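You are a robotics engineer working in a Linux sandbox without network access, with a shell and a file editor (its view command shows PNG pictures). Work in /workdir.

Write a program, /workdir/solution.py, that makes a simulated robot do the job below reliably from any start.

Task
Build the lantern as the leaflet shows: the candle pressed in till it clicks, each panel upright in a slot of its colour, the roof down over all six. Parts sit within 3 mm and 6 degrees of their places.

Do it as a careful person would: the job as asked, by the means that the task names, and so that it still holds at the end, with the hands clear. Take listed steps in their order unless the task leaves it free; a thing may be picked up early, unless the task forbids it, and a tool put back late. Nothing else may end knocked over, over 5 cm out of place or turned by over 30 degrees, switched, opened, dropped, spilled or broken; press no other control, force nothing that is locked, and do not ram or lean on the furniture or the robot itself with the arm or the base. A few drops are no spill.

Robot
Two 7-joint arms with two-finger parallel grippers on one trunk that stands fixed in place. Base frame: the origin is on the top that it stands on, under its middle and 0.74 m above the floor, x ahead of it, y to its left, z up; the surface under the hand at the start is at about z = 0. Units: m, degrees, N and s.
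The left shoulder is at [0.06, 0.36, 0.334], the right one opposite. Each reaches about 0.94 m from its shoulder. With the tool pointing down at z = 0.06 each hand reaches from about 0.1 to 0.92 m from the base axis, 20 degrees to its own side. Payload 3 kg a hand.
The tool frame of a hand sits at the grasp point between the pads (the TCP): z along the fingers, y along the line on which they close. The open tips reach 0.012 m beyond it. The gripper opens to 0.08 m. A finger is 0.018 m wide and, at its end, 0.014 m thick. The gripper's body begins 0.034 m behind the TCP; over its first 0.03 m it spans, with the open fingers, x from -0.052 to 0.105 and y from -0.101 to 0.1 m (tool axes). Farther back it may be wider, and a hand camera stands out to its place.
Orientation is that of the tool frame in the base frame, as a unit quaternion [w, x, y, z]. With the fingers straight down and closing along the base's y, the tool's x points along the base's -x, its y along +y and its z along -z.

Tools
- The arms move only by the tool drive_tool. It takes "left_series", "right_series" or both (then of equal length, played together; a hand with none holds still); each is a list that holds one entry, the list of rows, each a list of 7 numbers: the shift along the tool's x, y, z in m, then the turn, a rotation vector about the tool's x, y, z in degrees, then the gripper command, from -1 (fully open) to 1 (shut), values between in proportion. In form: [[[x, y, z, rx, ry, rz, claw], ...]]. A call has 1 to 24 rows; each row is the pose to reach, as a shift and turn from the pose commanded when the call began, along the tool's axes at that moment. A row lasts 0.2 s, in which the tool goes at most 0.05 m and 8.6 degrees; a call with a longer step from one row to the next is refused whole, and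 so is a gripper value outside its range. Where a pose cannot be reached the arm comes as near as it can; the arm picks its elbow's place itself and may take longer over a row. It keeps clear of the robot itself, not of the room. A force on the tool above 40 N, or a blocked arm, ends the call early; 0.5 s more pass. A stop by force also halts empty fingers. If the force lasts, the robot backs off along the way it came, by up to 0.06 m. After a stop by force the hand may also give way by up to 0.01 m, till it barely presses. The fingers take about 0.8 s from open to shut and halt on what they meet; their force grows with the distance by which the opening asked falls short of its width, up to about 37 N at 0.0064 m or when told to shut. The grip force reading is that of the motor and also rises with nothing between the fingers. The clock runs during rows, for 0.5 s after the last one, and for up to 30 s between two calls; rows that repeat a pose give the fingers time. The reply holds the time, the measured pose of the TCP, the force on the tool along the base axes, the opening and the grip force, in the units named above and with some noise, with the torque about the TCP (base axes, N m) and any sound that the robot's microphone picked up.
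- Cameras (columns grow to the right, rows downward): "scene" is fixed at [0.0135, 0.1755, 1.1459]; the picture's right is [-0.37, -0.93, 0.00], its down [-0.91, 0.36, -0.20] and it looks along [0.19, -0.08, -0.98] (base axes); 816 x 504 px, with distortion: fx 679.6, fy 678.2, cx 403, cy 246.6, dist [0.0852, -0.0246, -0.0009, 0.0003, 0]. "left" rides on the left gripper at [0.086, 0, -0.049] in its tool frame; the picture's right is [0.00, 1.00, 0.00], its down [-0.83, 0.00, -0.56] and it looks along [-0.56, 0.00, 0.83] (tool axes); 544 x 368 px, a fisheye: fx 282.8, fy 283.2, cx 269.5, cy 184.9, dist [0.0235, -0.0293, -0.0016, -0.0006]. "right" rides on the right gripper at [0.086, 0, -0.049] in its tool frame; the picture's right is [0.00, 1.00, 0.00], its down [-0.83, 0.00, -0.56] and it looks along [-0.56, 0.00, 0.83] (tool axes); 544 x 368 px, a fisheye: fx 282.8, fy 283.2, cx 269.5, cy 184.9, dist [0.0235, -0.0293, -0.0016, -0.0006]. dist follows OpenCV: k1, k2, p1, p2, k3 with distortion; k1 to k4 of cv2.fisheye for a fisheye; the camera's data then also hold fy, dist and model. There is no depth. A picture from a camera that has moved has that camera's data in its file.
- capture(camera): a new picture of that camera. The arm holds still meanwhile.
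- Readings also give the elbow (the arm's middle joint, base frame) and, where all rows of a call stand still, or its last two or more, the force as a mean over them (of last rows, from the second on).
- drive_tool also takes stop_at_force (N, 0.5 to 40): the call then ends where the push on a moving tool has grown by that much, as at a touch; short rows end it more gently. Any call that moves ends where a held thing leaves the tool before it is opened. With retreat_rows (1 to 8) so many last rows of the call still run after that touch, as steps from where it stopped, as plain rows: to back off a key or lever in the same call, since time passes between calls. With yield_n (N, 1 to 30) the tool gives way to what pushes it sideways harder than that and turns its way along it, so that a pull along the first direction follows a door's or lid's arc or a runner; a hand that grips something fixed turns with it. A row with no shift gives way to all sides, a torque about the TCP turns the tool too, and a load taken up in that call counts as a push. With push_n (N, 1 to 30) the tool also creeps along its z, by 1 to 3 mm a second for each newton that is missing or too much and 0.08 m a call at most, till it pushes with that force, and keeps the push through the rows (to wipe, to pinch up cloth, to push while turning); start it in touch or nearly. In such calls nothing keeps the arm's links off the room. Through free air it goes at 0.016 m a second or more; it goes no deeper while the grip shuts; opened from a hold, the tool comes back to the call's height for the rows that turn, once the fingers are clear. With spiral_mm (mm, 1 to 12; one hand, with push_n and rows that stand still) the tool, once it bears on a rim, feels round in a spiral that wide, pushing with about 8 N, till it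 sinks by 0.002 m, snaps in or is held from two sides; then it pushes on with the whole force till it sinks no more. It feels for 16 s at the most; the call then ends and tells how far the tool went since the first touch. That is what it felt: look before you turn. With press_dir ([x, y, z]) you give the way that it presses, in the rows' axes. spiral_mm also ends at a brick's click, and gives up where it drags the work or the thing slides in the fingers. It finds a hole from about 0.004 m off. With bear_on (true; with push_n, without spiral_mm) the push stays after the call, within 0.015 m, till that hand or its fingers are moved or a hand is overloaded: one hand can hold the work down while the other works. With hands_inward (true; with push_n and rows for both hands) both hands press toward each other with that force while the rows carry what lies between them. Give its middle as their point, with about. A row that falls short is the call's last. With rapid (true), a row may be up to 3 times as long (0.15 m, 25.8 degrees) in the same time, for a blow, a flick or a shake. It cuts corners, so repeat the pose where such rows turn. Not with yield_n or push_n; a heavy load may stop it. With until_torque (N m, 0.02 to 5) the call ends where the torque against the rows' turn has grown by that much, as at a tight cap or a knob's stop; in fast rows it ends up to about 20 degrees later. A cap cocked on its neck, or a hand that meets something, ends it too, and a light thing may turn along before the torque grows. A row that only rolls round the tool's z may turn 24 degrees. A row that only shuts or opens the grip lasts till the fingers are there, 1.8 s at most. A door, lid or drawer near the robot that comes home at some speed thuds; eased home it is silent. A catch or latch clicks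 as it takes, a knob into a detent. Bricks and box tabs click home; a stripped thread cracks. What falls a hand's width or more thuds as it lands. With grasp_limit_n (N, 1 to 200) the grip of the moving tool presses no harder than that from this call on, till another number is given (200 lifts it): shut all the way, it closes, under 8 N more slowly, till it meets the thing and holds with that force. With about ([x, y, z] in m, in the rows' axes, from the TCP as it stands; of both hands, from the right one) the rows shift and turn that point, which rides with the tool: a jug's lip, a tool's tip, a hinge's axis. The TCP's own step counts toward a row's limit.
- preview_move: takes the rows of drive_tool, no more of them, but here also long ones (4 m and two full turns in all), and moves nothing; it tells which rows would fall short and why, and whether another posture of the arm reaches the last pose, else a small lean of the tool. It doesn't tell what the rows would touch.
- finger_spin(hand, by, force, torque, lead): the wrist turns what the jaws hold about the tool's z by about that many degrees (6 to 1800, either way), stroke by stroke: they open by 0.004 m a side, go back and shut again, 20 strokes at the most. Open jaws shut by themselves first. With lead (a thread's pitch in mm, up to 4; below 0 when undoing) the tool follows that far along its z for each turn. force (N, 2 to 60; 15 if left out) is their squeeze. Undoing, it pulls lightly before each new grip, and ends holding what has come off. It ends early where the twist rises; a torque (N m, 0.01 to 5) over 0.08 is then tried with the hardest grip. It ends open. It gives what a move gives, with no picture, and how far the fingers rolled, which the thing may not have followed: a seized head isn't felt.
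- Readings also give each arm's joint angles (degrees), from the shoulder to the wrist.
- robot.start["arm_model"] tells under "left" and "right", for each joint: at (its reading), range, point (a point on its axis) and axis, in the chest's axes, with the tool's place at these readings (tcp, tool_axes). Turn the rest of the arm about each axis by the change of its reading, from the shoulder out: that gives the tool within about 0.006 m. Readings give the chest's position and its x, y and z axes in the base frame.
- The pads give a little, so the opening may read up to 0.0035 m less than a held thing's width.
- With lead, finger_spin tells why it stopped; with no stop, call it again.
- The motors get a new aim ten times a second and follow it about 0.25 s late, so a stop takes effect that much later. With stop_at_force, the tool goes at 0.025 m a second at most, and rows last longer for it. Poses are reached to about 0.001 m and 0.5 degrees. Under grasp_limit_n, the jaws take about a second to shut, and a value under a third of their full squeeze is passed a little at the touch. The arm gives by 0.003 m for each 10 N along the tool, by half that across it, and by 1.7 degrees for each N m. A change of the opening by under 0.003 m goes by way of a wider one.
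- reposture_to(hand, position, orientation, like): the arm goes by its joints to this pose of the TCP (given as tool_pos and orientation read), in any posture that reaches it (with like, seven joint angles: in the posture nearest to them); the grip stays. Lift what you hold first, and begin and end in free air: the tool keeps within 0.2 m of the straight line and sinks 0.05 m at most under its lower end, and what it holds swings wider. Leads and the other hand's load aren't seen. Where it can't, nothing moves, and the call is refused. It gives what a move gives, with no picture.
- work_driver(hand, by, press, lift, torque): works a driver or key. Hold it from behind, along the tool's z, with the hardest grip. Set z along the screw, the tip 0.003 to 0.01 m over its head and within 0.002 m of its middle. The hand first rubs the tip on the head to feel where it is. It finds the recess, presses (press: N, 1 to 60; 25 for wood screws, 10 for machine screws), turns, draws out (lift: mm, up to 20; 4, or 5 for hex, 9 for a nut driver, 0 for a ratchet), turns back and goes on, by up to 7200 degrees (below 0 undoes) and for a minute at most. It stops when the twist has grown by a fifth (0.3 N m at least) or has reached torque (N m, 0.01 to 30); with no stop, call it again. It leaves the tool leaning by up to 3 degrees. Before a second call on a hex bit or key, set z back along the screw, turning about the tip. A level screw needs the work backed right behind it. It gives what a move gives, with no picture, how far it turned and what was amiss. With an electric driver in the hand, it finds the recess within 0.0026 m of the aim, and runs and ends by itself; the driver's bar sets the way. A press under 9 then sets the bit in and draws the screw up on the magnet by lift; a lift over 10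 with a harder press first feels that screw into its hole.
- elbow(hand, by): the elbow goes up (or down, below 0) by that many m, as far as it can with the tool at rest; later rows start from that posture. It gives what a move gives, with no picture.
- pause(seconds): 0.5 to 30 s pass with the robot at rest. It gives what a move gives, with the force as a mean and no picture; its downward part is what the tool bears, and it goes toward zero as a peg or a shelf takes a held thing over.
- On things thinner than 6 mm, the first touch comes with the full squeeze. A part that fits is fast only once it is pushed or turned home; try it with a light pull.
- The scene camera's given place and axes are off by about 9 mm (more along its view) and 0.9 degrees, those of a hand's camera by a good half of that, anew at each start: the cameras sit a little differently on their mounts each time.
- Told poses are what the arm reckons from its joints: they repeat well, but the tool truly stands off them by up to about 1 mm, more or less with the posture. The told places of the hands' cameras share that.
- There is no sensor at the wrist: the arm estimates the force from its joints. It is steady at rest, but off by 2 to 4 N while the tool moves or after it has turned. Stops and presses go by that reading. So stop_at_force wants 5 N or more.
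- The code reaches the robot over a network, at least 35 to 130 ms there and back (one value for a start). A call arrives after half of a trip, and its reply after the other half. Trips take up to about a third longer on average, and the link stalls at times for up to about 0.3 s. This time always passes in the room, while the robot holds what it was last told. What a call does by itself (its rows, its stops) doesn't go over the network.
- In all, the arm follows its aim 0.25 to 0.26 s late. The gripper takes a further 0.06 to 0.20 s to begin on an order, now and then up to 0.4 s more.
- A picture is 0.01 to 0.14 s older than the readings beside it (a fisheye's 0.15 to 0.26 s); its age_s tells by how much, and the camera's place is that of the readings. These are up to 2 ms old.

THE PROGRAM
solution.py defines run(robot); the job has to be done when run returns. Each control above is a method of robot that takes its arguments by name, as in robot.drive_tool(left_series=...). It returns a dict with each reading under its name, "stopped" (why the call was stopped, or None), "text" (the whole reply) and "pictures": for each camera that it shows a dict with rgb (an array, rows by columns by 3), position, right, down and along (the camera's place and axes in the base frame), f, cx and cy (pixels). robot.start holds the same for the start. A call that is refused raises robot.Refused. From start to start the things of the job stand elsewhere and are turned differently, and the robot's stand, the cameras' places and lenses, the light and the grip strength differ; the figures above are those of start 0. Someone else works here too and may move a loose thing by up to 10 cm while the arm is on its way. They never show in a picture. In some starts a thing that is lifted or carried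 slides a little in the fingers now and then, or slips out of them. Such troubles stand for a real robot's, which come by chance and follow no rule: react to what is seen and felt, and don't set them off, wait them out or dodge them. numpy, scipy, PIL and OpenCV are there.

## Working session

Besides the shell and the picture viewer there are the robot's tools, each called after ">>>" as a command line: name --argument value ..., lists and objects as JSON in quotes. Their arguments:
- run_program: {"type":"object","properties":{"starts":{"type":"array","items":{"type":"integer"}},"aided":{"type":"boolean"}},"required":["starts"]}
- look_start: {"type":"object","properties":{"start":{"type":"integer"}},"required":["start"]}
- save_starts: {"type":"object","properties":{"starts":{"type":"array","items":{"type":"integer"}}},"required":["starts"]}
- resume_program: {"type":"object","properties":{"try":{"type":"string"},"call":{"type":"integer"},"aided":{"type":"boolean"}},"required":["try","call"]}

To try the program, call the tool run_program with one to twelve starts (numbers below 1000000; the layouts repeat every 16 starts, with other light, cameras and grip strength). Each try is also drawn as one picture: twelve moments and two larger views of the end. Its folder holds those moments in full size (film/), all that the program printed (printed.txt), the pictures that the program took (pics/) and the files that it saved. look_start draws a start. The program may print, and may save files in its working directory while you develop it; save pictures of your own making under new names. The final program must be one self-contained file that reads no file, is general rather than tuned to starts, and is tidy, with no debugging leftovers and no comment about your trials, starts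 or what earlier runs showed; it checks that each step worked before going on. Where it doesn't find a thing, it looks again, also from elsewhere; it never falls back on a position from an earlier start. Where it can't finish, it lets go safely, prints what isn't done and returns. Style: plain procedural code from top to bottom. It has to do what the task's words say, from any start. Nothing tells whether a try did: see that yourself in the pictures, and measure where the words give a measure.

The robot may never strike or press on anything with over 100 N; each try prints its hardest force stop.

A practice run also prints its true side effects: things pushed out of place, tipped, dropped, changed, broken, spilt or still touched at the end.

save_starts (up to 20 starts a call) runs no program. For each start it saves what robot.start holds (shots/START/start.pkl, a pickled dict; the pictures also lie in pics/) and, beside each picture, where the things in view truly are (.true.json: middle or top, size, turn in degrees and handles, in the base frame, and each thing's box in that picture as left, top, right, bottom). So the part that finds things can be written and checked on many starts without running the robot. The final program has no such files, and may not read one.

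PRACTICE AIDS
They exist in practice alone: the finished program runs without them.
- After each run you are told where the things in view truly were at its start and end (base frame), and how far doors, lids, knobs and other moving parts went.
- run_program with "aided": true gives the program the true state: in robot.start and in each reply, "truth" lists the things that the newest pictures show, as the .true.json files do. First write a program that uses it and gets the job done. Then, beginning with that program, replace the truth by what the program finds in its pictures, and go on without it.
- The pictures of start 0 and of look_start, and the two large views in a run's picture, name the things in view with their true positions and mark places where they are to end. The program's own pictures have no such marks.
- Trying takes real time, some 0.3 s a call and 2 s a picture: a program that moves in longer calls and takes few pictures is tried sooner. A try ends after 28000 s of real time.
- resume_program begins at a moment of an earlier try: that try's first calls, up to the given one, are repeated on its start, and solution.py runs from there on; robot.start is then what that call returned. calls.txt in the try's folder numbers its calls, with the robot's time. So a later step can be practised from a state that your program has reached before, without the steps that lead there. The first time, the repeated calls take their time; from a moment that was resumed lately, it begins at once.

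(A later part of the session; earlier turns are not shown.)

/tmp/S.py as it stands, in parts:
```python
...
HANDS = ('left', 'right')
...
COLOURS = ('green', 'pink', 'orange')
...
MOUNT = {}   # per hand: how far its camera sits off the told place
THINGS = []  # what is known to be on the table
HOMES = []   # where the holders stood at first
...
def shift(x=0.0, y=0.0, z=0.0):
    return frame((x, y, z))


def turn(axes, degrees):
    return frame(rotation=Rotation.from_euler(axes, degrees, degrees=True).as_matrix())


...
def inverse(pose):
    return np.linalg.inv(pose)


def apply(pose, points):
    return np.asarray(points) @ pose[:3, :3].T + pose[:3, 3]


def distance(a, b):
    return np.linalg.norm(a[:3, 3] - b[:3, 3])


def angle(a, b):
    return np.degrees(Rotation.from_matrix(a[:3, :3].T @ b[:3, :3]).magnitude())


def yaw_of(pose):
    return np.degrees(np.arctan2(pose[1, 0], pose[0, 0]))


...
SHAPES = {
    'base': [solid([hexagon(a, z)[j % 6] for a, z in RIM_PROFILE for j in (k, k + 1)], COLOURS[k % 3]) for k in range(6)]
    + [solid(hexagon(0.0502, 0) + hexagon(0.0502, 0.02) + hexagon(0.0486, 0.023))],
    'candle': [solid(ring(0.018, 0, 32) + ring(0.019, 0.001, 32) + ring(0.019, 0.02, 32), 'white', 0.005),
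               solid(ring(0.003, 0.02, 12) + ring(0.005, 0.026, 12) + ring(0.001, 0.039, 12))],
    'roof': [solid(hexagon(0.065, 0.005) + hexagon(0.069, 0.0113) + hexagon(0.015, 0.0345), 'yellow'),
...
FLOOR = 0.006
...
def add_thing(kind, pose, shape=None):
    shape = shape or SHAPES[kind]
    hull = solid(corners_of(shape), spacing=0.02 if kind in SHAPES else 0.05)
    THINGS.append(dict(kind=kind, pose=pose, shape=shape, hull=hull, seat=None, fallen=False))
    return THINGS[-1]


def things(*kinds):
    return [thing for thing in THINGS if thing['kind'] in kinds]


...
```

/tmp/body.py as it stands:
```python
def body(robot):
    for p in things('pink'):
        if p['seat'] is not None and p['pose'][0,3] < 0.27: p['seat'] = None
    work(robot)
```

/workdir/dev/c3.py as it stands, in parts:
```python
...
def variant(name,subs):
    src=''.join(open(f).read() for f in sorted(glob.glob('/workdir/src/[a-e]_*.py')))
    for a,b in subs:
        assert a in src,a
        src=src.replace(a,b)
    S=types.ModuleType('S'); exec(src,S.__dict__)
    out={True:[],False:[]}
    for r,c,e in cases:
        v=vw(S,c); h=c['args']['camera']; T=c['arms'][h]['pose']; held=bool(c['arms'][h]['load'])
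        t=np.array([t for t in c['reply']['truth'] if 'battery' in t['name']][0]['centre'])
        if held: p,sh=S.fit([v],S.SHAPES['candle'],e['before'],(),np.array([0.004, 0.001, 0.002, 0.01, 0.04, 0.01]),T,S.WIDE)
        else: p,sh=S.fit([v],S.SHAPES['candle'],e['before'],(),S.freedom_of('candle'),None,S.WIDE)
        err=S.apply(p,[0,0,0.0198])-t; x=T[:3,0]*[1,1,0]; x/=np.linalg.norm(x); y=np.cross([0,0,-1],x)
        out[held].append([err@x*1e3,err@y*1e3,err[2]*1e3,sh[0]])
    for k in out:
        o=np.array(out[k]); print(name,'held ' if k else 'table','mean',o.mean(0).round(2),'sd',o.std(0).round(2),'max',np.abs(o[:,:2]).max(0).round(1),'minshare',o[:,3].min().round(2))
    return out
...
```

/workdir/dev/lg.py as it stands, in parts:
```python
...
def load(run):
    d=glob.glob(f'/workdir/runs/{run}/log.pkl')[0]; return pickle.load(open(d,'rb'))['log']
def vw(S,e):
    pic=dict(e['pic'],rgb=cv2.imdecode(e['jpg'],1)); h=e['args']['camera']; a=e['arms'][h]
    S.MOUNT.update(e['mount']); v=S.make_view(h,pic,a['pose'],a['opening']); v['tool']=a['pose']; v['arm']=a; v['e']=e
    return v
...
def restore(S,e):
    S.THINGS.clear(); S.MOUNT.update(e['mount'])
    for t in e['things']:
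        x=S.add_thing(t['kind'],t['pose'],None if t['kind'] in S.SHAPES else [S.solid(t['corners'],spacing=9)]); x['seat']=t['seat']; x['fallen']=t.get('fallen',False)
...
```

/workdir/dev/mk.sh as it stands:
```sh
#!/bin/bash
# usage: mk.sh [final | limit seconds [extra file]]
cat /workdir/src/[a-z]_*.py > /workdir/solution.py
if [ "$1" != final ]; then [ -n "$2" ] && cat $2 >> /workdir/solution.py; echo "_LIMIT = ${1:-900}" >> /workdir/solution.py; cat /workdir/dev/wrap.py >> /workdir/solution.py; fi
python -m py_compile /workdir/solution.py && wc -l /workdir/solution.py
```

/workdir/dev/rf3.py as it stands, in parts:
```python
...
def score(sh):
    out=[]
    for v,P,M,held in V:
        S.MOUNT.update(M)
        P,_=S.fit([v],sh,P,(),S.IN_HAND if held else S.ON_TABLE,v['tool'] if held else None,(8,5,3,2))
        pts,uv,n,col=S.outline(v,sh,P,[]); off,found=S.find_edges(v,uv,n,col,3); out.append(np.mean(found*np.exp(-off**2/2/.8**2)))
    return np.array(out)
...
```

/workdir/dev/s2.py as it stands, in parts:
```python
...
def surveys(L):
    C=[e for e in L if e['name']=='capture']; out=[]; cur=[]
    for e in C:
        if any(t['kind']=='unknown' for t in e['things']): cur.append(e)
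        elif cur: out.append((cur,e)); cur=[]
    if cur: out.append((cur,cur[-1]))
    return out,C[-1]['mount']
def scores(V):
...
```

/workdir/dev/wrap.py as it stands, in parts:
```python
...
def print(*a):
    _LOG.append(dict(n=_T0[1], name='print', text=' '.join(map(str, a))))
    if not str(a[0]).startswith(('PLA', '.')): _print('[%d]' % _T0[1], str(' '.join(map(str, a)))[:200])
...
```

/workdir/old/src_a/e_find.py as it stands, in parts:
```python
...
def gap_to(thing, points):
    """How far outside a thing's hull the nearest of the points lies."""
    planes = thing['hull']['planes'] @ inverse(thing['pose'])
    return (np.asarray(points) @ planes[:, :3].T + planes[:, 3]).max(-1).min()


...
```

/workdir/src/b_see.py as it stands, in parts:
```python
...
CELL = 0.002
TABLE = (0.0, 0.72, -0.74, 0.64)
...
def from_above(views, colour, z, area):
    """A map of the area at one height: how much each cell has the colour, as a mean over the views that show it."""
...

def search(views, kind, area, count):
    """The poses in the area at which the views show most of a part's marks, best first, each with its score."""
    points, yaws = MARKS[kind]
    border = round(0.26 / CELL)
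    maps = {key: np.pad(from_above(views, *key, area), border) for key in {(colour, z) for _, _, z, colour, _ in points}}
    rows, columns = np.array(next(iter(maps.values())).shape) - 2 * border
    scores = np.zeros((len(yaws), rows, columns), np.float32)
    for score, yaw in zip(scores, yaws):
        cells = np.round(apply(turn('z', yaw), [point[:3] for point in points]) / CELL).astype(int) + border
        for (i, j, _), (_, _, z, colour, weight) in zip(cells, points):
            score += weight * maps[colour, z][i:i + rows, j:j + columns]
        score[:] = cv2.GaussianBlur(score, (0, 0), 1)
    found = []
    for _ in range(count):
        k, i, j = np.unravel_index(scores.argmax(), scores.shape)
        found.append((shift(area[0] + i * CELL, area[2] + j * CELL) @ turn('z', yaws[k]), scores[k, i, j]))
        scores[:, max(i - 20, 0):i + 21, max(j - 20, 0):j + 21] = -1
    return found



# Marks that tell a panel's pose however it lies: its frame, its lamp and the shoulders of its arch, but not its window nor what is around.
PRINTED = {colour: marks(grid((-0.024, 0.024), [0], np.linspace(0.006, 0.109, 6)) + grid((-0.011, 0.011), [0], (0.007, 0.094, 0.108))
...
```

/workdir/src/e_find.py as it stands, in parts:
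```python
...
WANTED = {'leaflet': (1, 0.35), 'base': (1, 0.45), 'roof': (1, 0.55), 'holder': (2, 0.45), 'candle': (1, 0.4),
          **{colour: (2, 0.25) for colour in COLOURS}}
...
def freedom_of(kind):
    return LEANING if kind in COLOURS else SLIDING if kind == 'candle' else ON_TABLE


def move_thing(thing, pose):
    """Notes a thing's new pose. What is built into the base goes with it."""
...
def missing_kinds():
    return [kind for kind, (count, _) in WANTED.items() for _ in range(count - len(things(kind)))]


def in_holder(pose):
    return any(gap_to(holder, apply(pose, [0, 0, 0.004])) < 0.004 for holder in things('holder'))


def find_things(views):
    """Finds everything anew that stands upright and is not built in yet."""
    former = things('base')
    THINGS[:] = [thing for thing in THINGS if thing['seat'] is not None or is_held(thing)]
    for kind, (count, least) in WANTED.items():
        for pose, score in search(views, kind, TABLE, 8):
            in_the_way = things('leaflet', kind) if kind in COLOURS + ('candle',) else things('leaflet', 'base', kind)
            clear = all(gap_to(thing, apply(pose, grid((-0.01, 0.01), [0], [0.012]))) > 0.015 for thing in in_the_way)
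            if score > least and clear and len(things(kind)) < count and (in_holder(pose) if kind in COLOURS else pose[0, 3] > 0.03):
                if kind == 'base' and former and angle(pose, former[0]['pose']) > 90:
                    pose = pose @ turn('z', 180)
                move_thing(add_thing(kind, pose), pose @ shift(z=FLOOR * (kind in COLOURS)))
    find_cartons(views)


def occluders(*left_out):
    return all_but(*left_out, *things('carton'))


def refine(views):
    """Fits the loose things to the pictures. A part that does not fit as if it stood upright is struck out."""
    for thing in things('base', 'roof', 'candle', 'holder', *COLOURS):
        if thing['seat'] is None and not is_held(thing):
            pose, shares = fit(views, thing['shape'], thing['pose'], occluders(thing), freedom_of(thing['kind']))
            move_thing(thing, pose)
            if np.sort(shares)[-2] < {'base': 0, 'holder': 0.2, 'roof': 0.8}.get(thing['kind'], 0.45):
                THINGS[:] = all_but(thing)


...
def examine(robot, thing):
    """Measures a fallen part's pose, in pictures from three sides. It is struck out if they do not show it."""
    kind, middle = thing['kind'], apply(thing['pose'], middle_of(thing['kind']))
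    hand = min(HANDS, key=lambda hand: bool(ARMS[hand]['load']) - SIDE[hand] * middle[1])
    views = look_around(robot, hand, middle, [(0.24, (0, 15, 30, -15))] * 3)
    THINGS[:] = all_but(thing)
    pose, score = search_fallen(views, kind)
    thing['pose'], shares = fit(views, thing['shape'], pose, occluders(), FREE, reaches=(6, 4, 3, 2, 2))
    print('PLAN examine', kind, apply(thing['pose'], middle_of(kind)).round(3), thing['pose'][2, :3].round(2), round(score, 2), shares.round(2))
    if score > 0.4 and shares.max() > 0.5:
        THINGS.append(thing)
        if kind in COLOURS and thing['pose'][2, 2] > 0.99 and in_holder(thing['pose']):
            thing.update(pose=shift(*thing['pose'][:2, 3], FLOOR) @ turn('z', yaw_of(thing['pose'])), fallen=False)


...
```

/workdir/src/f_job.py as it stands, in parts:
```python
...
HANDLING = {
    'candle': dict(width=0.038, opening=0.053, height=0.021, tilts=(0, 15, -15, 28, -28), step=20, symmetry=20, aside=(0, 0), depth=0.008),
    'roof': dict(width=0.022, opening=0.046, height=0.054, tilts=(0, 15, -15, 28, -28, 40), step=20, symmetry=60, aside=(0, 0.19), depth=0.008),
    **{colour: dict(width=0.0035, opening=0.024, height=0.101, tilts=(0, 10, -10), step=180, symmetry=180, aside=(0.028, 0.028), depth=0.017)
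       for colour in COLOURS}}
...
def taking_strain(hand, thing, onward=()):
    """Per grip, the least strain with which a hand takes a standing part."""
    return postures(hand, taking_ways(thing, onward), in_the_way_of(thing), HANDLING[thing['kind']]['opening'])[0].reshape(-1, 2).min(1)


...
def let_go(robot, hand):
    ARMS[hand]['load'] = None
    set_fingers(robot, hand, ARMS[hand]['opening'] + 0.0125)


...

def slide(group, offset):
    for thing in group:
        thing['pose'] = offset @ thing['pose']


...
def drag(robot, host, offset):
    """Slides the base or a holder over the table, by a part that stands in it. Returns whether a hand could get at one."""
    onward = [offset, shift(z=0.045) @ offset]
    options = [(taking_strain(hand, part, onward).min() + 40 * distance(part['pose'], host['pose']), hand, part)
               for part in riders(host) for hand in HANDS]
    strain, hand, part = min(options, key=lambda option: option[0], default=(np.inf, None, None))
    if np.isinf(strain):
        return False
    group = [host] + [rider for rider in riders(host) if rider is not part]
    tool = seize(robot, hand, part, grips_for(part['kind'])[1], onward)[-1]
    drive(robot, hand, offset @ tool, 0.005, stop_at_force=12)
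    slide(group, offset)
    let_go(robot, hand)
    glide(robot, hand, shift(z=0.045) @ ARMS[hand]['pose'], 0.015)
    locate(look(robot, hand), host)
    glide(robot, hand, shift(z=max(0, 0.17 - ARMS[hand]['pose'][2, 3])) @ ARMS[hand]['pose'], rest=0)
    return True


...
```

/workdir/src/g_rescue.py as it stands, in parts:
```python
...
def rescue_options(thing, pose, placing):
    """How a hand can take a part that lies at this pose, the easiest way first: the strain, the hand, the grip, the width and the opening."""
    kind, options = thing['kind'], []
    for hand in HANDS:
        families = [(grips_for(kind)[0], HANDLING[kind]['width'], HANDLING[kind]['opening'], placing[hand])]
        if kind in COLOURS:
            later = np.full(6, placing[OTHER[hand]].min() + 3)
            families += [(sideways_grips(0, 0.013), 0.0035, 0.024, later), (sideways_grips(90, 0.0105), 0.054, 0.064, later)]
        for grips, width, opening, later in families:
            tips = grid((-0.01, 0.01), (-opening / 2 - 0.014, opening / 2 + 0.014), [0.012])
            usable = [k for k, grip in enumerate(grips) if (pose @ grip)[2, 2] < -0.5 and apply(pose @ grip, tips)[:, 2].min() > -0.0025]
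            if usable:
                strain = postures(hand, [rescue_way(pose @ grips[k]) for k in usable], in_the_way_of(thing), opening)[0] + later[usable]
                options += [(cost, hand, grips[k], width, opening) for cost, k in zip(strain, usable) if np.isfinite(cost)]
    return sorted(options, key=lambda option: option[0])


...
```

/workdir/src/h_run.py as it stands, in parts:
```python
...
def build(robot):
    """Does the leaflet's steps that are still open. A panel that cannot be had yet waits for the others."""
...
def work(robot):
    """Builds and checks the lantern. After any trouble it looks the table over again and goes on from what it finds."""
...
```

```bash
cd /workdir; python - <<'E'
def sub(f,a,b):
    p='/workdir/src/'+f; s=open(p).read(); assert s.count(a)==1,(f,a,s.count(a)); open(p,'w').write(s.replace(a,b))
sub('e_find.py','''def in_holder(pose):
    return any(gap_to(holder, apply(pose, [0, 0, 0.004])) < 0.004 for holder in things('holder'))
''','''def in_groove(pose):
    """The pose of a panel that stands in a holder's groove at about this place, or None if there is no holder."""
    for holder in things('holder'):
        x, y, z = apply(inverse(holder['pose']), pose[:3, 3])
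        if abs(x) < 0.125 and abs(y) < 0.025 and z < 0.015:
            return holder['pose'] @ shift(x, 0, FLOOR)
''')
sub('e_find.py','''            if score > least and clear and len(things(kind)) < count and (in_holder(pose) if kind in COLOURS else pose[0, 3] > 0.03):
                if kind == 'base' and former and angle(pose, former[0]['pose']) > 90:
                    pose = pose @ turn('z', 180)
                move_thing(add_thing(kind, pose), pose @ shift(z=FLOOR * (kind in COLOURS)))
''','''            if kind in COLOURS:
                pose = in_groove(pose)
            elif kind == 'base' and former and angle(pose, former[0]['pose']) > 90:
                pose = pose @ turn('z', 180)
            if pose is not None and score > least and clear and len(things(kind)) < count and pose[0, 3] > 0.03:
                move_thing(add_thing(kind, pose), pose)
''')
sub('e_find.py','''            pose, shares = fit(views, thing['shape'], thing['pose'], occluders(thing), freedom_of(thing['kind']))
            move_thing(thing, pose)
''','''            if thing['kind'] in COLOURS and in_groove(thing['pose']) is not None:
                thing['pose'] = in_groove(thing['pose'])
            pose, shares = fit(views, thing['shape'], thing['pose'], occluders(thing), freedom_of(thing['kind']))
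            move_thing(thing, pose)
''')
sub('e_find.py','''        if kind in COLOURS and thing['pose'][2, 2] > 0.99 and in_holder(thing['pose']):
            thing.update(pose=shift(*thing['pose'][:2, 3], FLOOR) @ turn('z', yaw_of(thing['pose'])), fallen=False)
''','''        if kind in COLOURS and thing['pose'][2, 2] > 0.99 and in_groove(thing['pose']) is not None:
            thing.update(pose=in_groove(thing['pose']), fallen=False)
''')
E
cd dev; cat > s3.py <<'E'
from lg import *
import time
S=build('abcde')
exec(open('s2.py').read().split('def scores')[0].split("S=build('abcde')")[1])
_fit=S.fit; out=[]
def fit(views,shape,pose,*a,**k):
    p,sh=_fit(views,shape,pose,*a,**k); kind=[n for n,s in S.SHAPES.items() if s is shape][0]
    if kind!='base': out.append('%s%.2f'%(kind[0],np.sort(sh)[-2])+('(%.0f)'%(S.distance(p,pose)*1e3) if S.distance(p,pose)>.007 else ''))
    return p,sh
S.fit=fit
for d in sum((sorted(glob.glob(f'/workdir/runs/{a}*/log.pkl')) for a in sys.argv[1:]),[]):
    r=d.split('/')[-2]; L=load(r); SS,M=surveys(L)
    for cur,nxt in SS[:3]:
        cur=cur[:6]; V=[vw(S,e) for e in cur]; restore(S,cur[-1]); S.THINGS[:]=[t for t in S.THINGS if t['kind']!='unknown']; pre=''
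        if not cur[0]['mount']['left'].any():
            S.MOUNT.update(left=np.zeros(6),right=np.zeros(6)); pre='raw leaflet %.2f'%S.search(V,'leaflet',S.TABLE,1)[0][1]
        S.MOUNT.update(M); S.find_things(V); m=S.missing_kinds(); out.clear(); S.refine(V)
        print(r,cur[0]['n'],pre,'leaflet %.2f'%S.search(V,'leaflet',S.TABLE,1)[0][1],' '.join(out),m,S.missing_kinds(),flush=True)
E
(OMP_NUM_THREADS=1 python s3.py 028 024 > /tmp/a1.txt 2>&1 & OMP_NUM_THREADS=1 python s3.py 022 020 > /tmp/a2.txt 2>&1; wait); cat /tmp/a1.txt /tmp/a2.txt
```

```text
028_start112 5 raw leaflet 0.71 leaflet 0.74 r0.99 h0.60 h0.57 c0.74 g0.60 g0.47 p0.70 p0.66 o0.79 o0.61 [] []
028_start112 262  leaflet 0.75 r1.00 h0.55 h0.58 o0.64 [] []
028_start113 6 raw leaflet 0.70 leaflet 0.81 r1.00 h0.56 h0.73 c0.97 g0.57 g0.75 p0.75 p0.74 o0.82 o0.93 [] []
028_start114 6 raw leaflet 0.74 leaflet 0.75 r1.00 h0.58 h0.57 c0.89 g0.69 g0.44 p0.74 p0.54 o0.85 o0.67 [] ['green']
028_start114 117  leaflet 0.77 r1.00 h0.66(8) h0.60 c0.92 g0.66 g0.37 p0.62 p0.49 o0.86 o0.68 [] ['green']
028_start114 358  leaflet 0.80 r1.00 h0.56 h0.55 [] []
028_start115 5 raw leaflet 0.73 leaflet 0.72 r1.00 h0.59 h0.53 c0.95 g0.74 g0.68 p0.83 p0.74 o0.77 o0.84 [] []
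028_start116 6 raw leaflet 0.64 leaflet 0.74 r1.00 h0.56(7) h0.53 c0.92 g0.74 g0.54 p0.75 p0.63 o0.93 o0.66 [] []
028_start116 244  leaflet 0.80 r1.00 h0.56 h0.59(8) p0.66 [] []
028_start117 5 raw leaflet 0.75 leaflet 0.78 r1.00 h0.53 h0.57(8) c0.79 g0.62 g0.69 p0.70 p0.92 o0.76 o0.95 [] []
024_start106 4 raw leaflet 0.70 leaflet 0.77 r1.00 h0.52 h0.47 c0.92 g0.66 g0.57 p0.68 p0.69 o0.79 o0.69 [] []
024_start107 4 raw leaflet 0.74 leaflet 0.79 r0.99 h0.63 h0.62(7) c0.79 g0.64 g0.68 p0.75 p0.82 o0.93 o0.74 [] []
024_start107 32 raw leaflet 0.71 leaflet 0.80 r1.00 h0.70 h0.62 c0.82 g0.70 g0.58 p0.78 p0.71 o0.94 o0.86 [] []
024_start108 4 raw leaflet 0.57 leaflet 0.71 r1.00 h0.55 h0.57 c0.92 g0.81 g0.71 p0.78 p0.86 o0.93 o0.97 [] []
024_start109 4 raw leaflet 0.72 leaflet 0.79 r1.00 h0.55 h0.56(8) c0.84 g0.83 g0.78 p0.95 p0.69 o0.89 o0.78 [] []
024_start109 33 raw leaflet 0.68 leaflet 0.81 r1.00 h0.50 h0.67 c0.92 g0.83 g0.55 p0.89 p0.75 o0.98 o0.74 [] []
024_start110 4 raw leaflet 0.61 leaflet 0.73 r0.99 h0.53 h0.57 c0.89 g0.89 g0.70 p0.92 p0.81 o0.98 o0.79 [] []
024_start110 113  leaflet 0.73 r1.00 h0.56 h0.55 g0.77 g0.53 p0.72 o0.91 ['pink'] ['pink']
024_start110 160  leaflet 0.71 r1.00 h0.53 h0.54(9) g0.77 g0.66 p0.74 o0.98 ['pink'] ['pink']
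024_start111 4 raw leaflet 0.79 leaflet 0.80 r0.96 h0.53 h0.59 c1.00 g0.69 g0.67 p0.70 p0.72 o0.86 o0.98 [] []
022_start100 4 raw leaflet 0.71 leaflet 0.77 r1.00 h0.66(7) h0.57 c1.00 g0.79 g0.56 p0.93 p0.82 o1.00 o0.74 [] []
022_start101 5 raw leaflet 0.77 leaflet 0.79 r1.00 h0.54 h0.59(7) c0.87 g0.71 g0.76 p0.66 p0.94 o0.77 o0.96 [] []
022_start101 249  leaflet 0.80 r1.00 h0.56 h0.63 g0.68 ['pink'] ['pink']
022_start101 276  leaflet 0.77 r1.00 h0.54 h0.60 g0.71 ['pink'] ['pink']
022_start102 4 raw leaflet 0.62 leaflet 0.74 r0.97 h0.56 h0.51 c0.82 g0.75 g0.54 p0.67 p0.86 o0.52 o0.92 [] []
022_start103 5 raw leaflet 0.72 leaflet 0.79 r0.99 h0.55 h0.59 c0.95 g0.62 g0.72 p0.75 p0.98 o0.69 o0.94 [] []
022_start104 4 raw leaflet 0.70 leaflet 0.76 r1.00 h0.52 h0.47 c0.97 g0.69 g0.51 p0.71 p0.77 o0.69 o0.97 [] []
022_start105 4 raw leaflet 0.68 leaflet 0.77 r0.99 h0.62 h0.51 c0.95 g0.74 g0.48 p0.79 p0.70 o0.94 o0.83 [] []
020_start11 4 raw leaflet 0.68 leaflet 0.72 r1.00 h0.57 h0.57 c0.76 g0.70 g0.52 p0.76 p0.79 o0.87 o0.64 [] []
020_start11 147  leaflet 0.70 r1.00 h0.63 h0.59 g0.45 p0.62 o0.61 ['green'] ['green', 'green']
020_start12 4 raw leaflet 0.67 leaflet 0.74 r0.99 h0.56 h0.58(8) c0.87 g0.69 g0.53 p0.76 p0.83 o0.89 o0.92 [] []
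020_start12 118  leaflet 0.78 r0.96 h0.54 h0.63 g0.53 p0.69 o0.61 ['green'] ['green']
020_start14 5 raw leaflet 0.65 leaflet 0.68 r1.00 h0.53 h0.54(7) c0.92 g0.89 g0.74 p0.92 p0.77 o0.94 o0.77 [] []
020_start14 153  leaflet 0.77 r1.00 h0.53 h0.58 g0.57 p0.74 ['orange'] ['orange']
020_start14 238  leaflet 0.54 r1.00 h0.53 h0.51 g0.64 p0.47 ['leaflet', 'orange'] ['leaflet', 'orange']
020_start2 5 raw leaflet 0.72 leaflet 0.74 r1.00 h0.61(7) h0.60 c0.92 g0.68 g0.45 p0.72 p0.56 o0.89 o0.62 [] ['green']
020_start2 108  leaflet 0.76 r1.00 h0.63 h0.58 g0.61 p0.70 p0.49 o0.81 ['orange'] ['orange']
020_start6 4 raw leaflet 0.66 leaflet 0.76 r0.98 h0.60 h0.58 c0.87 g0.76 g0.59 p0.76 p0.82 o0.97 o0.61 [] []
020_start6 108  leaflet 0.69 r0.95 h0.56 h0.57 c0.00 g0.46 g0.54 p0.71 p0.61 o0.69 o0.76 [] ['candle']
020_start6 199  leaflet 0.66 r0.97 h0.54 h0.54 g0.73 p0.76 o0.80 ['green'] ['green']
020_start7 4 raw leaflet 0.67 leaflet 0.79 r1.00(7) h0.60 h0.59 c0.95 g0.64 g0.75 p0.77 p0.99 o0.87 o0.97 [] []
020_start7 82  leaflet 0.77 r1.00 h0.57 h0.63 g0.74 g0.61 p0.55 p0.54 o0.94 ['orange'] ['orange']
020_start7 238  leaflet 0.79 r1.00 h0.57 h0.56 g0.59 p0.97 [] []
```

```bash
cd /workdir/dev; cat > s4.py <<'E'
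from lg import *
S=build('abcde')
exec(open('s2.py').read().split('def scores')[0].split("S=build('abcde')")[1])
for r,k in (('028_start112',0),('020_start14',2)):
    L=load(r); SS,M=surveys(L); cur=SS[k][0][:6]; V=[vw(S,e) for e in cur]; restore(S,cur[-1]); S.THINGS[:]=[t for t in S.THINGS if t['kind']!='unknown']
    print([(p[:2,3].round(2).tolist(),round(float(s),2)) for p,s in S.search(V,'leaflet',S.TABLE,8)])
    S.find_things(V); print([(t['kind'],S.apply(t['pose'],t['hull']['corners']).mean(0).round(2).tolist()) for t in S.THINGS if t['kind'] in('leaflet','carton')],S.missing_kinds())
E
python s4.py
```

```text
[([0.0, 0.28], 0.71), ([0.0, 0.24], 0.68), ([0.0, 0.18], 0.62), ([0.0, -0.28], 0.62), ([0.0, -0.23], 0.62), ([0.0, 0.42], 0.61), ([0.01, -0.19], 0.59), ([0.0, 0.46], 0.58)]
[('carton', [0.65, 0.52, 0.08]), ('carton', [0.62, -0.47, 0.08])] ['leaflet']
[([0.0, 0.28], 0.54), ([0.0, 0.24], 0.54), ([0.01, 0.19], 0.52), ([0.0, -0.42], 0.48), ([0.01, 0.14], 0.48), ([0.0, -0.29], 0.47), ([0.0, 0.33], 0.47), ([0.0, -0.34], 0.46)]
[('carton', [0.62, 0.34, 0.08]), ('carton', [0.63, -0.6, 0.08])] ['leaflet', 'orange']
```

```bash
cd /workdir; grep -n "search(" src/*.py; python - <<'E'
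def sub(f,a,b):
    p='/workdir/src/'+f; s=open(p).read(); assert s.count(a)==1,(f,a,s.count(a)); open(p,'w').write(s.replace(a,b))
sub('b_see.py','''def search(views, kind, area, count):
    """The poses in the area at which the views show most of a part's marks, best first, each with its score."""''','''def search(views, kind):
    """The poses on the table at which the views show most of a part's marks, best first, each with its score."""''')
sub('b_see.py','from_above(views, *key, area), border)','from_above(views, *key, TABLE), border)')
sub('b_see.py','''    found = []
    for _ in range(count):
        k, i, j = np.unravel_index(scores.argmax(), scores.shape)
        found.append((shift(area[0] + i * CELL, area[2] + j * CELL) @''','''    scores[:, :round((0.25 if kind == 'leaflet' else 0.03) / CELL)] = -1  # the robot's own feet are white as well
    found = []
    for _ in range(8):
        k, i, j = np.unravel_index(scores.argmax(), scores.shape)
        found.append((shift(TABLE[0] + i * CELL, TABLE[2] + j * CELL) @''')
sub('b_see.py','''    return found



# Marks''','''    return found


# Marks''')
sub('e_find.py','search(views, kind, TABLE, 8)','search(views, kind)')
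sub('e_find.py',' < count and pose[0, 3] > 0.03:',' < count:')
sub('e_find.py',"""'roof': 0.8}.get(thing['kind'], 0.45)""","""'roof': 0.8, 'candle': 0.45}.get(thing['kind'], 0.35)""")
E
cd dev; cat > s5.py <<'E'
from lg import *
S=build('abcde')
exec(open('s2.py').read().split('def scores')[0].split("S=build('abcde')")[1])
for d in sum((sorted(glob.glob(f'/workdir/runs/{a}*/log.pkl')) for a in sys.argv[1:]),[]):
    r=d.split('/')[-2]; L=load(r); SS,M=surveys(L)
    for cur,nxt in SS[:3]:
        cur=cur[:6]; V=[vw(S,e) for e in cur]; restore(S,cur[-1]); S.THINGS[:]=[t for t in S.THINGS if t['kind']!='unknown']; o=[]
        for k in ('leaflet','base','roof','holder','candle'):
            f=S.search(V,k); n=S.WANTED[k][0]
            g=[f[0]]
            for p,s in f[1:]:
                if all(S.distance(p,q)>(.25 if k=='leaflet' else .1) for q,_ in g): g.append((p,s))
            o.append(k[0]+' '+' '.join('%.2f'%s for p,s in g[:n])+'/'+' '.join('%.2f(%.2f,%.2f)'%(s,*p[:2,3]) for p,s in g[n:n+1]))
        print(r[4:],cur[0]['n'],' '.join(o),flush=True)
E
(OMP_NUM_THREADS=1 python s5.py 028 024 > /tmp/a1.txt 2>&1 & OMP_NUM_THREADS=1 python s5.py 022 020 > /tmp/a2.txt 2>&1; wait); cat /tmp/a1.txt /tmp/a2.txt
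```

```text
src/b_see.py:215:def search(views, kind, area, count):
src/e_find.py:88:        for pose, score in search(views, kind, TABLE, 8):
start112 5 l 0.57/ b 0.83/0.17(0.25,0.09) r 0.95/0.46(0.54,-0.08) h 0.84 0.68/0.56(0.62,0.52) c 0.81/0.49(0.53,-0.14)
start112 262 l 0.75/ b 0.67/0.19(0.58,0.08) r 0.97/0.54(0.55,-0.07) h 0.97 0.94/0.59(0.67,-0.45) c 0.49/0.48(0.54,-0.14)
start113 6 l 0.70/0.43(0.51,0.10) b 0.82/0.19(0.30,0.04) r 0.87/0.58(0.49,-0.28) h 0.83 0.71/0.62(0.62,-0.70) c 0.67/0.48(0.71,0.21)
start114 6 l 0.74/ b 0.87/0.17(0.33,0.07) r 0.96/0.48(0.50,-0.04) h 0.89 0.72/0.60(0.65,0.51) c 0.87/0.47(0.49,-0.10)
start114 117 l 0.77/ b 0.94/0.20(0.67,0.25) r 0.97/0.46(0.50,-0.04) h 0.88 0.82/0.58(0.66,-0.43) c 0.95/0.47(0.49,-0.10)
start114 358 l 0.80/ b 0.61/0.23(0.22,0.11) r 0.96/0.48(0.50,-0.03) h 0.97 0.94/0.59(0.66,0.52) c 0.47/0.46(0.69,0.27)
start115 5 l 0.73/ b 0.85/0.17(0.38,-0.10) r 0.87/0.62(0.54,-0.27) h 0.86 0.81/0.56(0.62,0.37) c 0.76/0.43(0.51,-0.29)
start116 6 l 0.64/ b 0.69/0.16(0.26,-0.04) r 0.93/0.56(0.52,-0.12) h 0.83 0.79/0.57(0.61,0.51) c 0.76/0.50(0.69,-0.24)
start116 244 l 0.80/ b 0.74/0.19(0.65,-0.10) r 0.95/0.56(0.53,-0.13) h 0.97 0.94/0.61(0.57,-0.44) c 0.51/0.47(0.68,-0.25)
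start117 5 l 0.75/ b 0.99/0.27(0.41,-0.19) r 0.97/0.49(0.57,-0.21) h 0.86 0.80/0.57(0.62,-0.71) c 0.79/0.49(0.64,-0.40)
start106 4 l 0.70/ b 0.92/0.19(0.65,0.22) r 0.96/0.43(0.49,-0.12) h 0.86 0.85/0.68(0.17,-0.71) c 0.74/0.55(0.70,-0.24)
start107 4 l 0.74/ b 0.84/0.22(0.45,-0.22) r 0.71/0.65(0.51,-0.21) h 0.90 0.85/0.60(0.61,0.38) c 0.80/0.57(0.48,-0.26)
start107 32 l 0.71/ b 0.91/0.23(0.45,-0.10) r 0.83/0.46(0.51,-0.20) h 0.88 0.82/0.52(0.65,-0.50) c 0.84/0.47(0.48,-0.25)
start108 4 l 0.54/ b 0.70/0.17(0.57,-0.18) r 0.79/0.48(0.54,-0.33) h 0.80 0.71/0.63(0.61,0.37) c 0.61/0.41(0.53,-0.29)
start109 4 l 0.72/ b 0.97/0.22(0.46,-0.18) r 0.93/0.54(0.54,-0.35) h 0.79 0.71/0.53(0.62,0.35) c 0.91/0.52(0.51,-0.41)
start109 33 l 0.68/ b 0.93/0.23(0.46,-0.18) r 0.85/0.64(0.62,-0.21) h 0.83 0.83/0.56(0.60,0.33) c 0.92/0.50(0.51,-0.40)
start110 4 l 0.59/ b 0.73/0.18(0.57,-0.15) r 0.74/0.54(0.54,-0.28) h 0.75 0.72/0.59(0.68,-0.61) c 0.73/0.49(0.51,-0.34)
start110 113 l 0.73/ b 0.94/0.18(0.19,-0.00) r 0.92/0.55(0.54,-0.30) h 0.91 0.87/0.61(0.69,-0.62) c 0.67/0.53(0.51,-0.35)
start110 160 l 0.71/ b 0.92/0.18(0.58,-0.14) r 0.93/0.58(0.54,-0.29) h 0.84 0.84/0.58(0.57,-0.59) c 0.79/0.52(0.51,-0.35)
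start111 4 l 0.79/ b 0.97/0.19(0.68,-0.33) r 0.89/0.55(0.49,-0.35) h 0.83 0.79/0.60(0.60,-0.70) c 0.87/0.48(0.47,-0.41)
start100 4 l 0.71/ b 0.93/0.17(0.30,0.06) r 0.92/0.60(0.53,-0.13) h 0.84 0.84/0.59(0.65,0.51) c 0.82/0.51(0.52,-0.19)
start101 5 l 0.77/ b 0.87/0.25(0.42,-0.19) r 0.88/0.57(0.50,-0.33) h 0.84 0.69/0.60(0.62,-0.70) c 0.67/0.49(0.69,-0.59)
start101 249 l 0.80/ b 0.78/0.26(0.27,-0.31) r 0.96/0.46(0.50,-0.34) h 0.97 0.93/0.62(0.62,-0.71) c 0.51/0.48(0.46,-0.02)
start101 276 l 0.77/ b 0.72/0.22(0.41,-0.18) r 0.98/0.56(0.50,-0.34) h 0.98 0.90/0.59(0.61,-0.70) c 0.48/0.46(0.70,-0.60)
start102 4 l 0.60/ b 0.79/0.18(0.34,-0.03) r 0.78/0.60(0.52,-0.17) h 0.86 0.72/0.59(0.62,0.37) c 0.68/0.51(0.70,-0.30)
start103 5 l 0.72/ b 0.93/0.18(0.18,-0.09) r 0.87/0.59(0.53,-0.28) h 0.91 0.86/0.58(0.68,-0.62) c 0.78/0.58(0.68,0.49)
start104 4 l 0.70/ b 0.85/0.17(0.24,-0.05) r 0.97/0.48(0.45,-0.16) h 0.90 0.79/0.63(0.60,-0.71) c 0.76/0.53(0.42,-0.23)
start105 4 l 0.68/ b 0.91/0.17(0.21,-0.06) r 0.91/0.54(0.52,-0.27) h 0.87 0.78/0.69(0.16,-0.71) c 0.81/0.49(0.49,-0.32)
start11 4 l 0.68/ b 0.98/0.23(0.45,-0.23) r 0.92/0.59(0.51,-0.21) h 0.87 0.84/0.58(0.63,0.40) c 0.77/0.56(0.48,-0.26)
start11 147 l 0.70/ b 0.86/0.21(0.36,-0.03) r 0.98/0.54(0.51,-0.20) h 0.92 0.91/0.57(0.64,0.43) c 0.89/0.50(0.67,-0.24)
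start12 4 l 0.67/ b 0.90/0.20(0.19,-0.09) r 0.88/0.52(0.55,-0.34) h 0.88 0.82/0.54(0.62,0.36) c 0.69/0.50(0.69,-0.58)
start12 118 l 0.78/ b 0.86/0.19(0.25,-0.28) r 0.92/0.63(0.54,-0.34) h 0.96 0.81/0.60(0.61,0.33) c 0.57/0.56(0.52,-0.40)
start14 5 l 0.65/ b 0.85/0.17(0.21,-0.00) r 0.83/0.45(0.54,-0.32) h 0.80 0.77/0.55(0.63,0.35) c 0.67/0.44(0.51,-0.28)
start14 153 l 0.77/ b 0.82/0.25(0.20,-0.00) r 0.90/0.51(0.61,-0.16) h 0.93 0.92/0.57(0.57,-0.59) c 0.70/0.54(0.51,-0.35)
start14 238 l 0.40/ b 0.84/0.32(0.57,-0.26) r 0.75/0.51(0.54,-0.30) h 0.88 0.74/0.62(0.68,-0.62) c 0.75/0.63(0.22,-0.12)
start2 5 l 0.72/ b 0.91/0.18(0.32,0.09) r 0.86/0.46(0.50,-0.03) h 0.90 0.72/0.56(0.67,0.52) c 0.86/0.45(0.48,-0.10)
start2 108 l 0.76/ b 0.87/0.25(0.67,0.27) r 0.96/0.45(0.50,-0.03) h 0.91 0.83/0.61(0.67,-0.44) c 0.74/0.48(0.68,0.27)
start6 4 l 0.63/ b 0.94/0.20(0.35,-0.02) r 0.83/0.61(0.54,-0.16) h 0.91 0.82/0.57(0.68,-0.61) c 0.84/0.49(0.70,-0.29)
start6 108 l 0.69/ b 0.98/0.23(0.35,-0.03) r 0.89/0.49(0.53,-0.16) h 0.82 0.75/0.55(0.62,0.33) c 0.59/0.48(0.50,-0.21)
start6 199 l 0.66/ b 0.85/0.24(0.46,-0.01) r 0.89/0.64(0.53,-0.16) h 0.93 0.91/0.61(0.62,0.37) c 0.89/0.56(0.70,-0.29)
start7 4 l 0.67/ b 0.95/0.18(0.18,-0.09) r 0.91/0.64(0.53,-0.28) h 0.85 0.81/0.59(0.68,-0.62) c 0.80/0.47(0.51,-0.34)
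start7 82 l 0.77/ b 0.99/0.24(0.20,-0.07) r 0.97/0.51(0.53,-0.29) h 0.88 0.87/0.58(0.63,0.25) c 0.81/0.58(0.50,-0.34)
start7 238 l 0.79/ b 0.74/0.19(0.57,-0.12) r 0.95/0.66(0.53,-0.28) h 0.96 0.95/0.60(0.62,0.32) c 0.74/0.50(0.50,-0.34)
```

```bash
cd /workdir; python - <<'E'
def sub(f,a,b):
    p='/workdir/src/'+f; s=open(p).read(); assert s.count(a)==1,(f,a,s.count(a)); open(p,'w').write(s.replace(a,b))
sub('f_job.py','''    **{colour: dict(width=0.0035''','''    'holder': dict(width=0.0244, opening=0.045, height=0.023, tilts=(0, 15, -15, 28, -28), step=180, aside=(0, 0)),
    **{colour: dict(width=0.0035''')
sub('f_job.py','''    """Slides the base or a holder over the table, by a part that stands in it. Returns whether a hand could get at one."""
    onward = [offset, shift(z=0.045) @ offset]
    options = [(taking_strain(hand, part, onward).min() + 40 * distance(part['pose'], host['pose']), hand, part)
               for part in riders(host) for hand in HANDS]
''','''    """Slides the base or a holder over the table by a part that stands in it, a holder also by its ridge. Returns whether it could."""
    onward, group = [offset, shift(z=0.045) @ offset], [host] + riders(host)
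    options = [(taking_strain(hand, part, onward).min() + 40 * distance(part['pose'], host['pose']) + 5 * (part is host), hand, part)
               for part in group if part['kind'] in HANDLING for hand in HANDS]
''')
sub('f_job.py','''    group = [host] + [rider for rider in riders(host) if rider is not part]
''','')
sub('f_job.py','''    slide(group, offset)
    let_go(robot, hand)''','''    slide([thing for thing in group if thing is not part], offset)
    let_go(robot, hand)''')
E
cd dev; python lg.py 028_start112 255 283 | grep -E "capture|>>" ; cat > b3.py <<'E'
def body(robot):
    HOMES[:] = [h['pose'] for h in things('holder')]
    THINGS[:] = [t for t in THINGS if t['kind'] != 'unknown']
    work(robot)
E
```

```text
262 capture left
265 capture left
268 capture left
275 capture right
278 capture right
281 capture right
281    >> PLAN drag holder [20] [0.015 0.   ] -12 3.7
281    >> PLAN drag holder [20] [0.03  0.001] -12 3.8
281    >> PLAN drag holder [20] [0.03  0.001] 0 4.7
281    >> PLAN orange [0.247 0.374] left inf
281    >> neither hand can get the orange panel
```

```bash
cd /workdir/dev; python res.py 028_start112 281 b3.py 1500
```

```text
1618 /workdir/solution.py
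```

>>> resume_program --try "028_start112" --call 281

```text
start 112: the program ran to its end; ended at 723 s after 135 calls; force stops 0; side effects: none; picture: runs/029_start112/film.png
truly, at the start (base frame, m): lantern base middle [0.354, 0.045, 0.012], turned -178.0 degrees; pink panel middle [0.252, 0.201, 0.064], turned -88.0 degrees; orange panel middle [0.247, 0.373, 0.064], turned -88.0 degrees; green panel middle [0.374, 0.426, 0.064], turned -89.0 degrees; pink panel middle [0.376, 0.34, 0.064], turned -89.0 degrees; orange panel middle [0.378, 0.254, 0.064], turned -89.0 degrees; green panel middle [0.25, 0.287, 0.064], turned -88.0 degrees; lantern roof middle [0.337, -0.39, 0.034], turned 140.0 degrees; leaflet middle [0.603, 0.053, 0.133], turned -87.0 degrees; candle carton middle [0.64, 0.485, 0.035], turned -84.0 degrees; panel holder middle [0.376, 0.34, 0.012], turned -89.0 degrees; panel holder middle [0.25, 0.287, 0.012], turned -88.0 degrees
truly, at the end (base frame, m): lantern base middle [0.354, 0.046, 0.012], turned -177.0 degrees; pink panel middle [0.351, 0.098, 0.064], turned -177.0 degrees; orange panel middle [0.307, 0.069, 0.064], turned -117.0 degrees; green panel middle [0.31, 0.017, 0.064], turned 123.0 degrees; pink panel middle [0.356, -0.007, 0.064], turned -177.0 degrees; orange panel middle [0.4, 0.021, 0.064], turned -117.0 degrees; green panel middle [0.398, 0.074, 0.064], turned 123.0 degrees; lantern roof middle [0.353, 0.046, 0.147], turned 64.0 degrees; battery candle middle [0.354, 0.046, 0.026], turned -176.0 degrees; panel holder middle [0.263, 0.287, 0.012], turned -100.0 degrees; saffron box middle [0.2, -0.945, 0.01], turned -82.0 degrees; leaflet middle [0.603, 0.053, 0.133], turned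 -87.0 degrees; cardamom box middle [0.32, -0.965, 0.01], turned -96.0 degrees; panel holder middle [0.375, 0.34, 0.012], turned -88.0 degrees
[78] the roof is not where it was
calls 135 wall 180 began 15:17:01 built 8
```

```bash
cd /workdir/dev; python lg.py 029_start112 | grep -v "stopped in" | cut -c1-170 | head -50
```

```text
26    fit ['base'] [354.7  45.8  -0. ] 3.0 d [ 0.7 -0.3 -0. ] [-0. -0. -3.] [0.67 0.57 0.68 0.62 0.76 0.68]
26    fit ['roof'] [ 337.3 -389.3   -0. ] 20.2 d [ 0.2 -3.6 -0. ] [-0.   0.   2.2] [0.   0.93 0.97 1.   1.   0.99]
26    fit ['holder'] [375.9 340.   -0. ] 92.1 d [-3.8  2.3 -0. ] [ 0.  -0.  -0.9] [0.55 0.55 0.51 0.07 0.55 0.53]
26    fit ['holder'] [249.5 286.7  -0. ] 91.8 d [-1.3  2.5 -0. ] [0.  0.  1.8] [0.58 0.51 0.57 0.45 0.54 0.55]
26    fit ['orange'] [247.  372.6   6. ] 91.9 d [ 2.7 -0.3 -0. ] [-0.1  0.1  0.1] [0.87 0.62 0.54 0.   0.61 0.52]
26    >> PLAN drag holder [20] [0.015 0.   ] -12 3.7
33    fit ['holder'] [248.9 287.3  -0. ] 91.9 d [ 0.7  0.6 -0. ] [-0. -0.  0.] [0.64]
41    fit ['holder'] [264.1 287.6   0.1] 80.1 d [-0.5 -0.1 -0. ] [-0.   0.   0.1] [0.63]
42    >> PLAN orange [0.28  0.372] right 1.8
49    fit ['orange'] [278.7 372.6   6. ] 80.0 d [0.6 1.4 0. ] [-0.   0.   0.1] [0.73]
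59    fit ['orange'] [283.8  82.2  51.5] 62.8 d [-0.  -0.1  0. ] [ 0.  0. -0.] [0.93]
59    fit ['orange'] [283.7  82.1  51.6] 62.8 d [-0.  0. -0.] [0. 0. 0.] [0.93]
59    >> .held orange [-0.0002 -0.0001  0.0001] 0.10040385633042447 0.994301
59    fit ['base'] [354.7  45.7  -0. ] 2.7 d [ 0. -0.  0.] [-0.   0.  -0.3] [0.74]
67    fit ['base'] [354.6  45.8  -0. ] 2.7 d [-0.1  0.   0. ] [-0.  0.  0.] [0.83]
67    fit ['orange'] [307.9  69.1   7.4] 62.8 d [-0.6  0.   1.4] [-0.3 -0.1  0.1] [0.69]
67    >> PLACED orange [-0.6  0.   1.4] 0.3 0.69
68    >> PLAN roof [ 0.337 -0.389] left 1.2
78    fit ['roof'] [ 340.1 -389.9   -0. ] 19.5 d [ 2.4 -1.5  0. ] [ 0.  -0.  -0.7] [0.06]
78    >> the roof is not where it was
79 drive l [0.3363, -0.3883, 0.2435] F [-1.0, -0.6, -0.8] op 0.0457 t 618.0  left hand out of reach, approached as far as the arm can: row 5 (row 5: the arm is stretched;
104    fit ['base'] [354.6  45.7   0. ] 3.1 d [ 0.6 -0.4  0. ] [-0.   0.  -2.9] [0.63 0.69 0.66 0.63 0.72 0.64]
104    fit ['roof'] [ 351.3 -328.    -0. ] 18.9 d [-1.3 -1.7 -0. ] [-0.   0.   0.9] [0.   0.98 1.   0.99 1.   0.99]
104    fit ['holder'] [375.9 340.1  -0. ] 92.2 d [-3.9  0.1 -0. ] [ 0.  -0.   2.2] [0.54 0.57 0.52 0.   0.52 0.54]
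104    fit ['holder'] [264.3 287.5  -0. ] 80.2 d [-4.4 -1.2 -0. ] [-0.   0.   2.2] [0.59 0.54 0.57 0.   0.55 0.63]
104    >> PLAN roof [ 0.351 -0.328] left 0.8
113    fit ['roof'] [ 352. -328.    0.] 19.0 d [ 0.7 -0.2  0. ] [-0.   0.   0.1] [0.96]
122    fit ['roof'] [ 364.1 -143.9  159. ] -57.2 d [-0.7 -1.   0.3] [-0.4  0.4  0. ] [0.89]
122    >> .held roof [-0.0007 -0.001   0.0003] 0.5166815225964454 0.8931297709923665
122    fit ['base'] [354.1  46.    0. ] 3.3 d [-0.5  0.3  0. ] [-0.  -0.   0.1] [0.53]
135    fit ['base'] [354.8  45.9   0. ] 3.4 d [ 0.7 -0.2  0. ] [ 0.  -0.   0.2] [0.71 0.72]
135    fit ['roof'] [354.1  46.  113. ] -56.4 d [-0.5 -0.5 -0. ] [ 0.  -0.1  0.2] [0.82 0.86]
135    >> PLACED roof [-0.0005 -0.0005 -0.    ] 0.2 [0.82 0.86]
```

```bash
cd /workdir/dev; ./mk.sh 3000; cp -r ../src ../old/src_e
```

```text
1598 /workdir/solution.py
```

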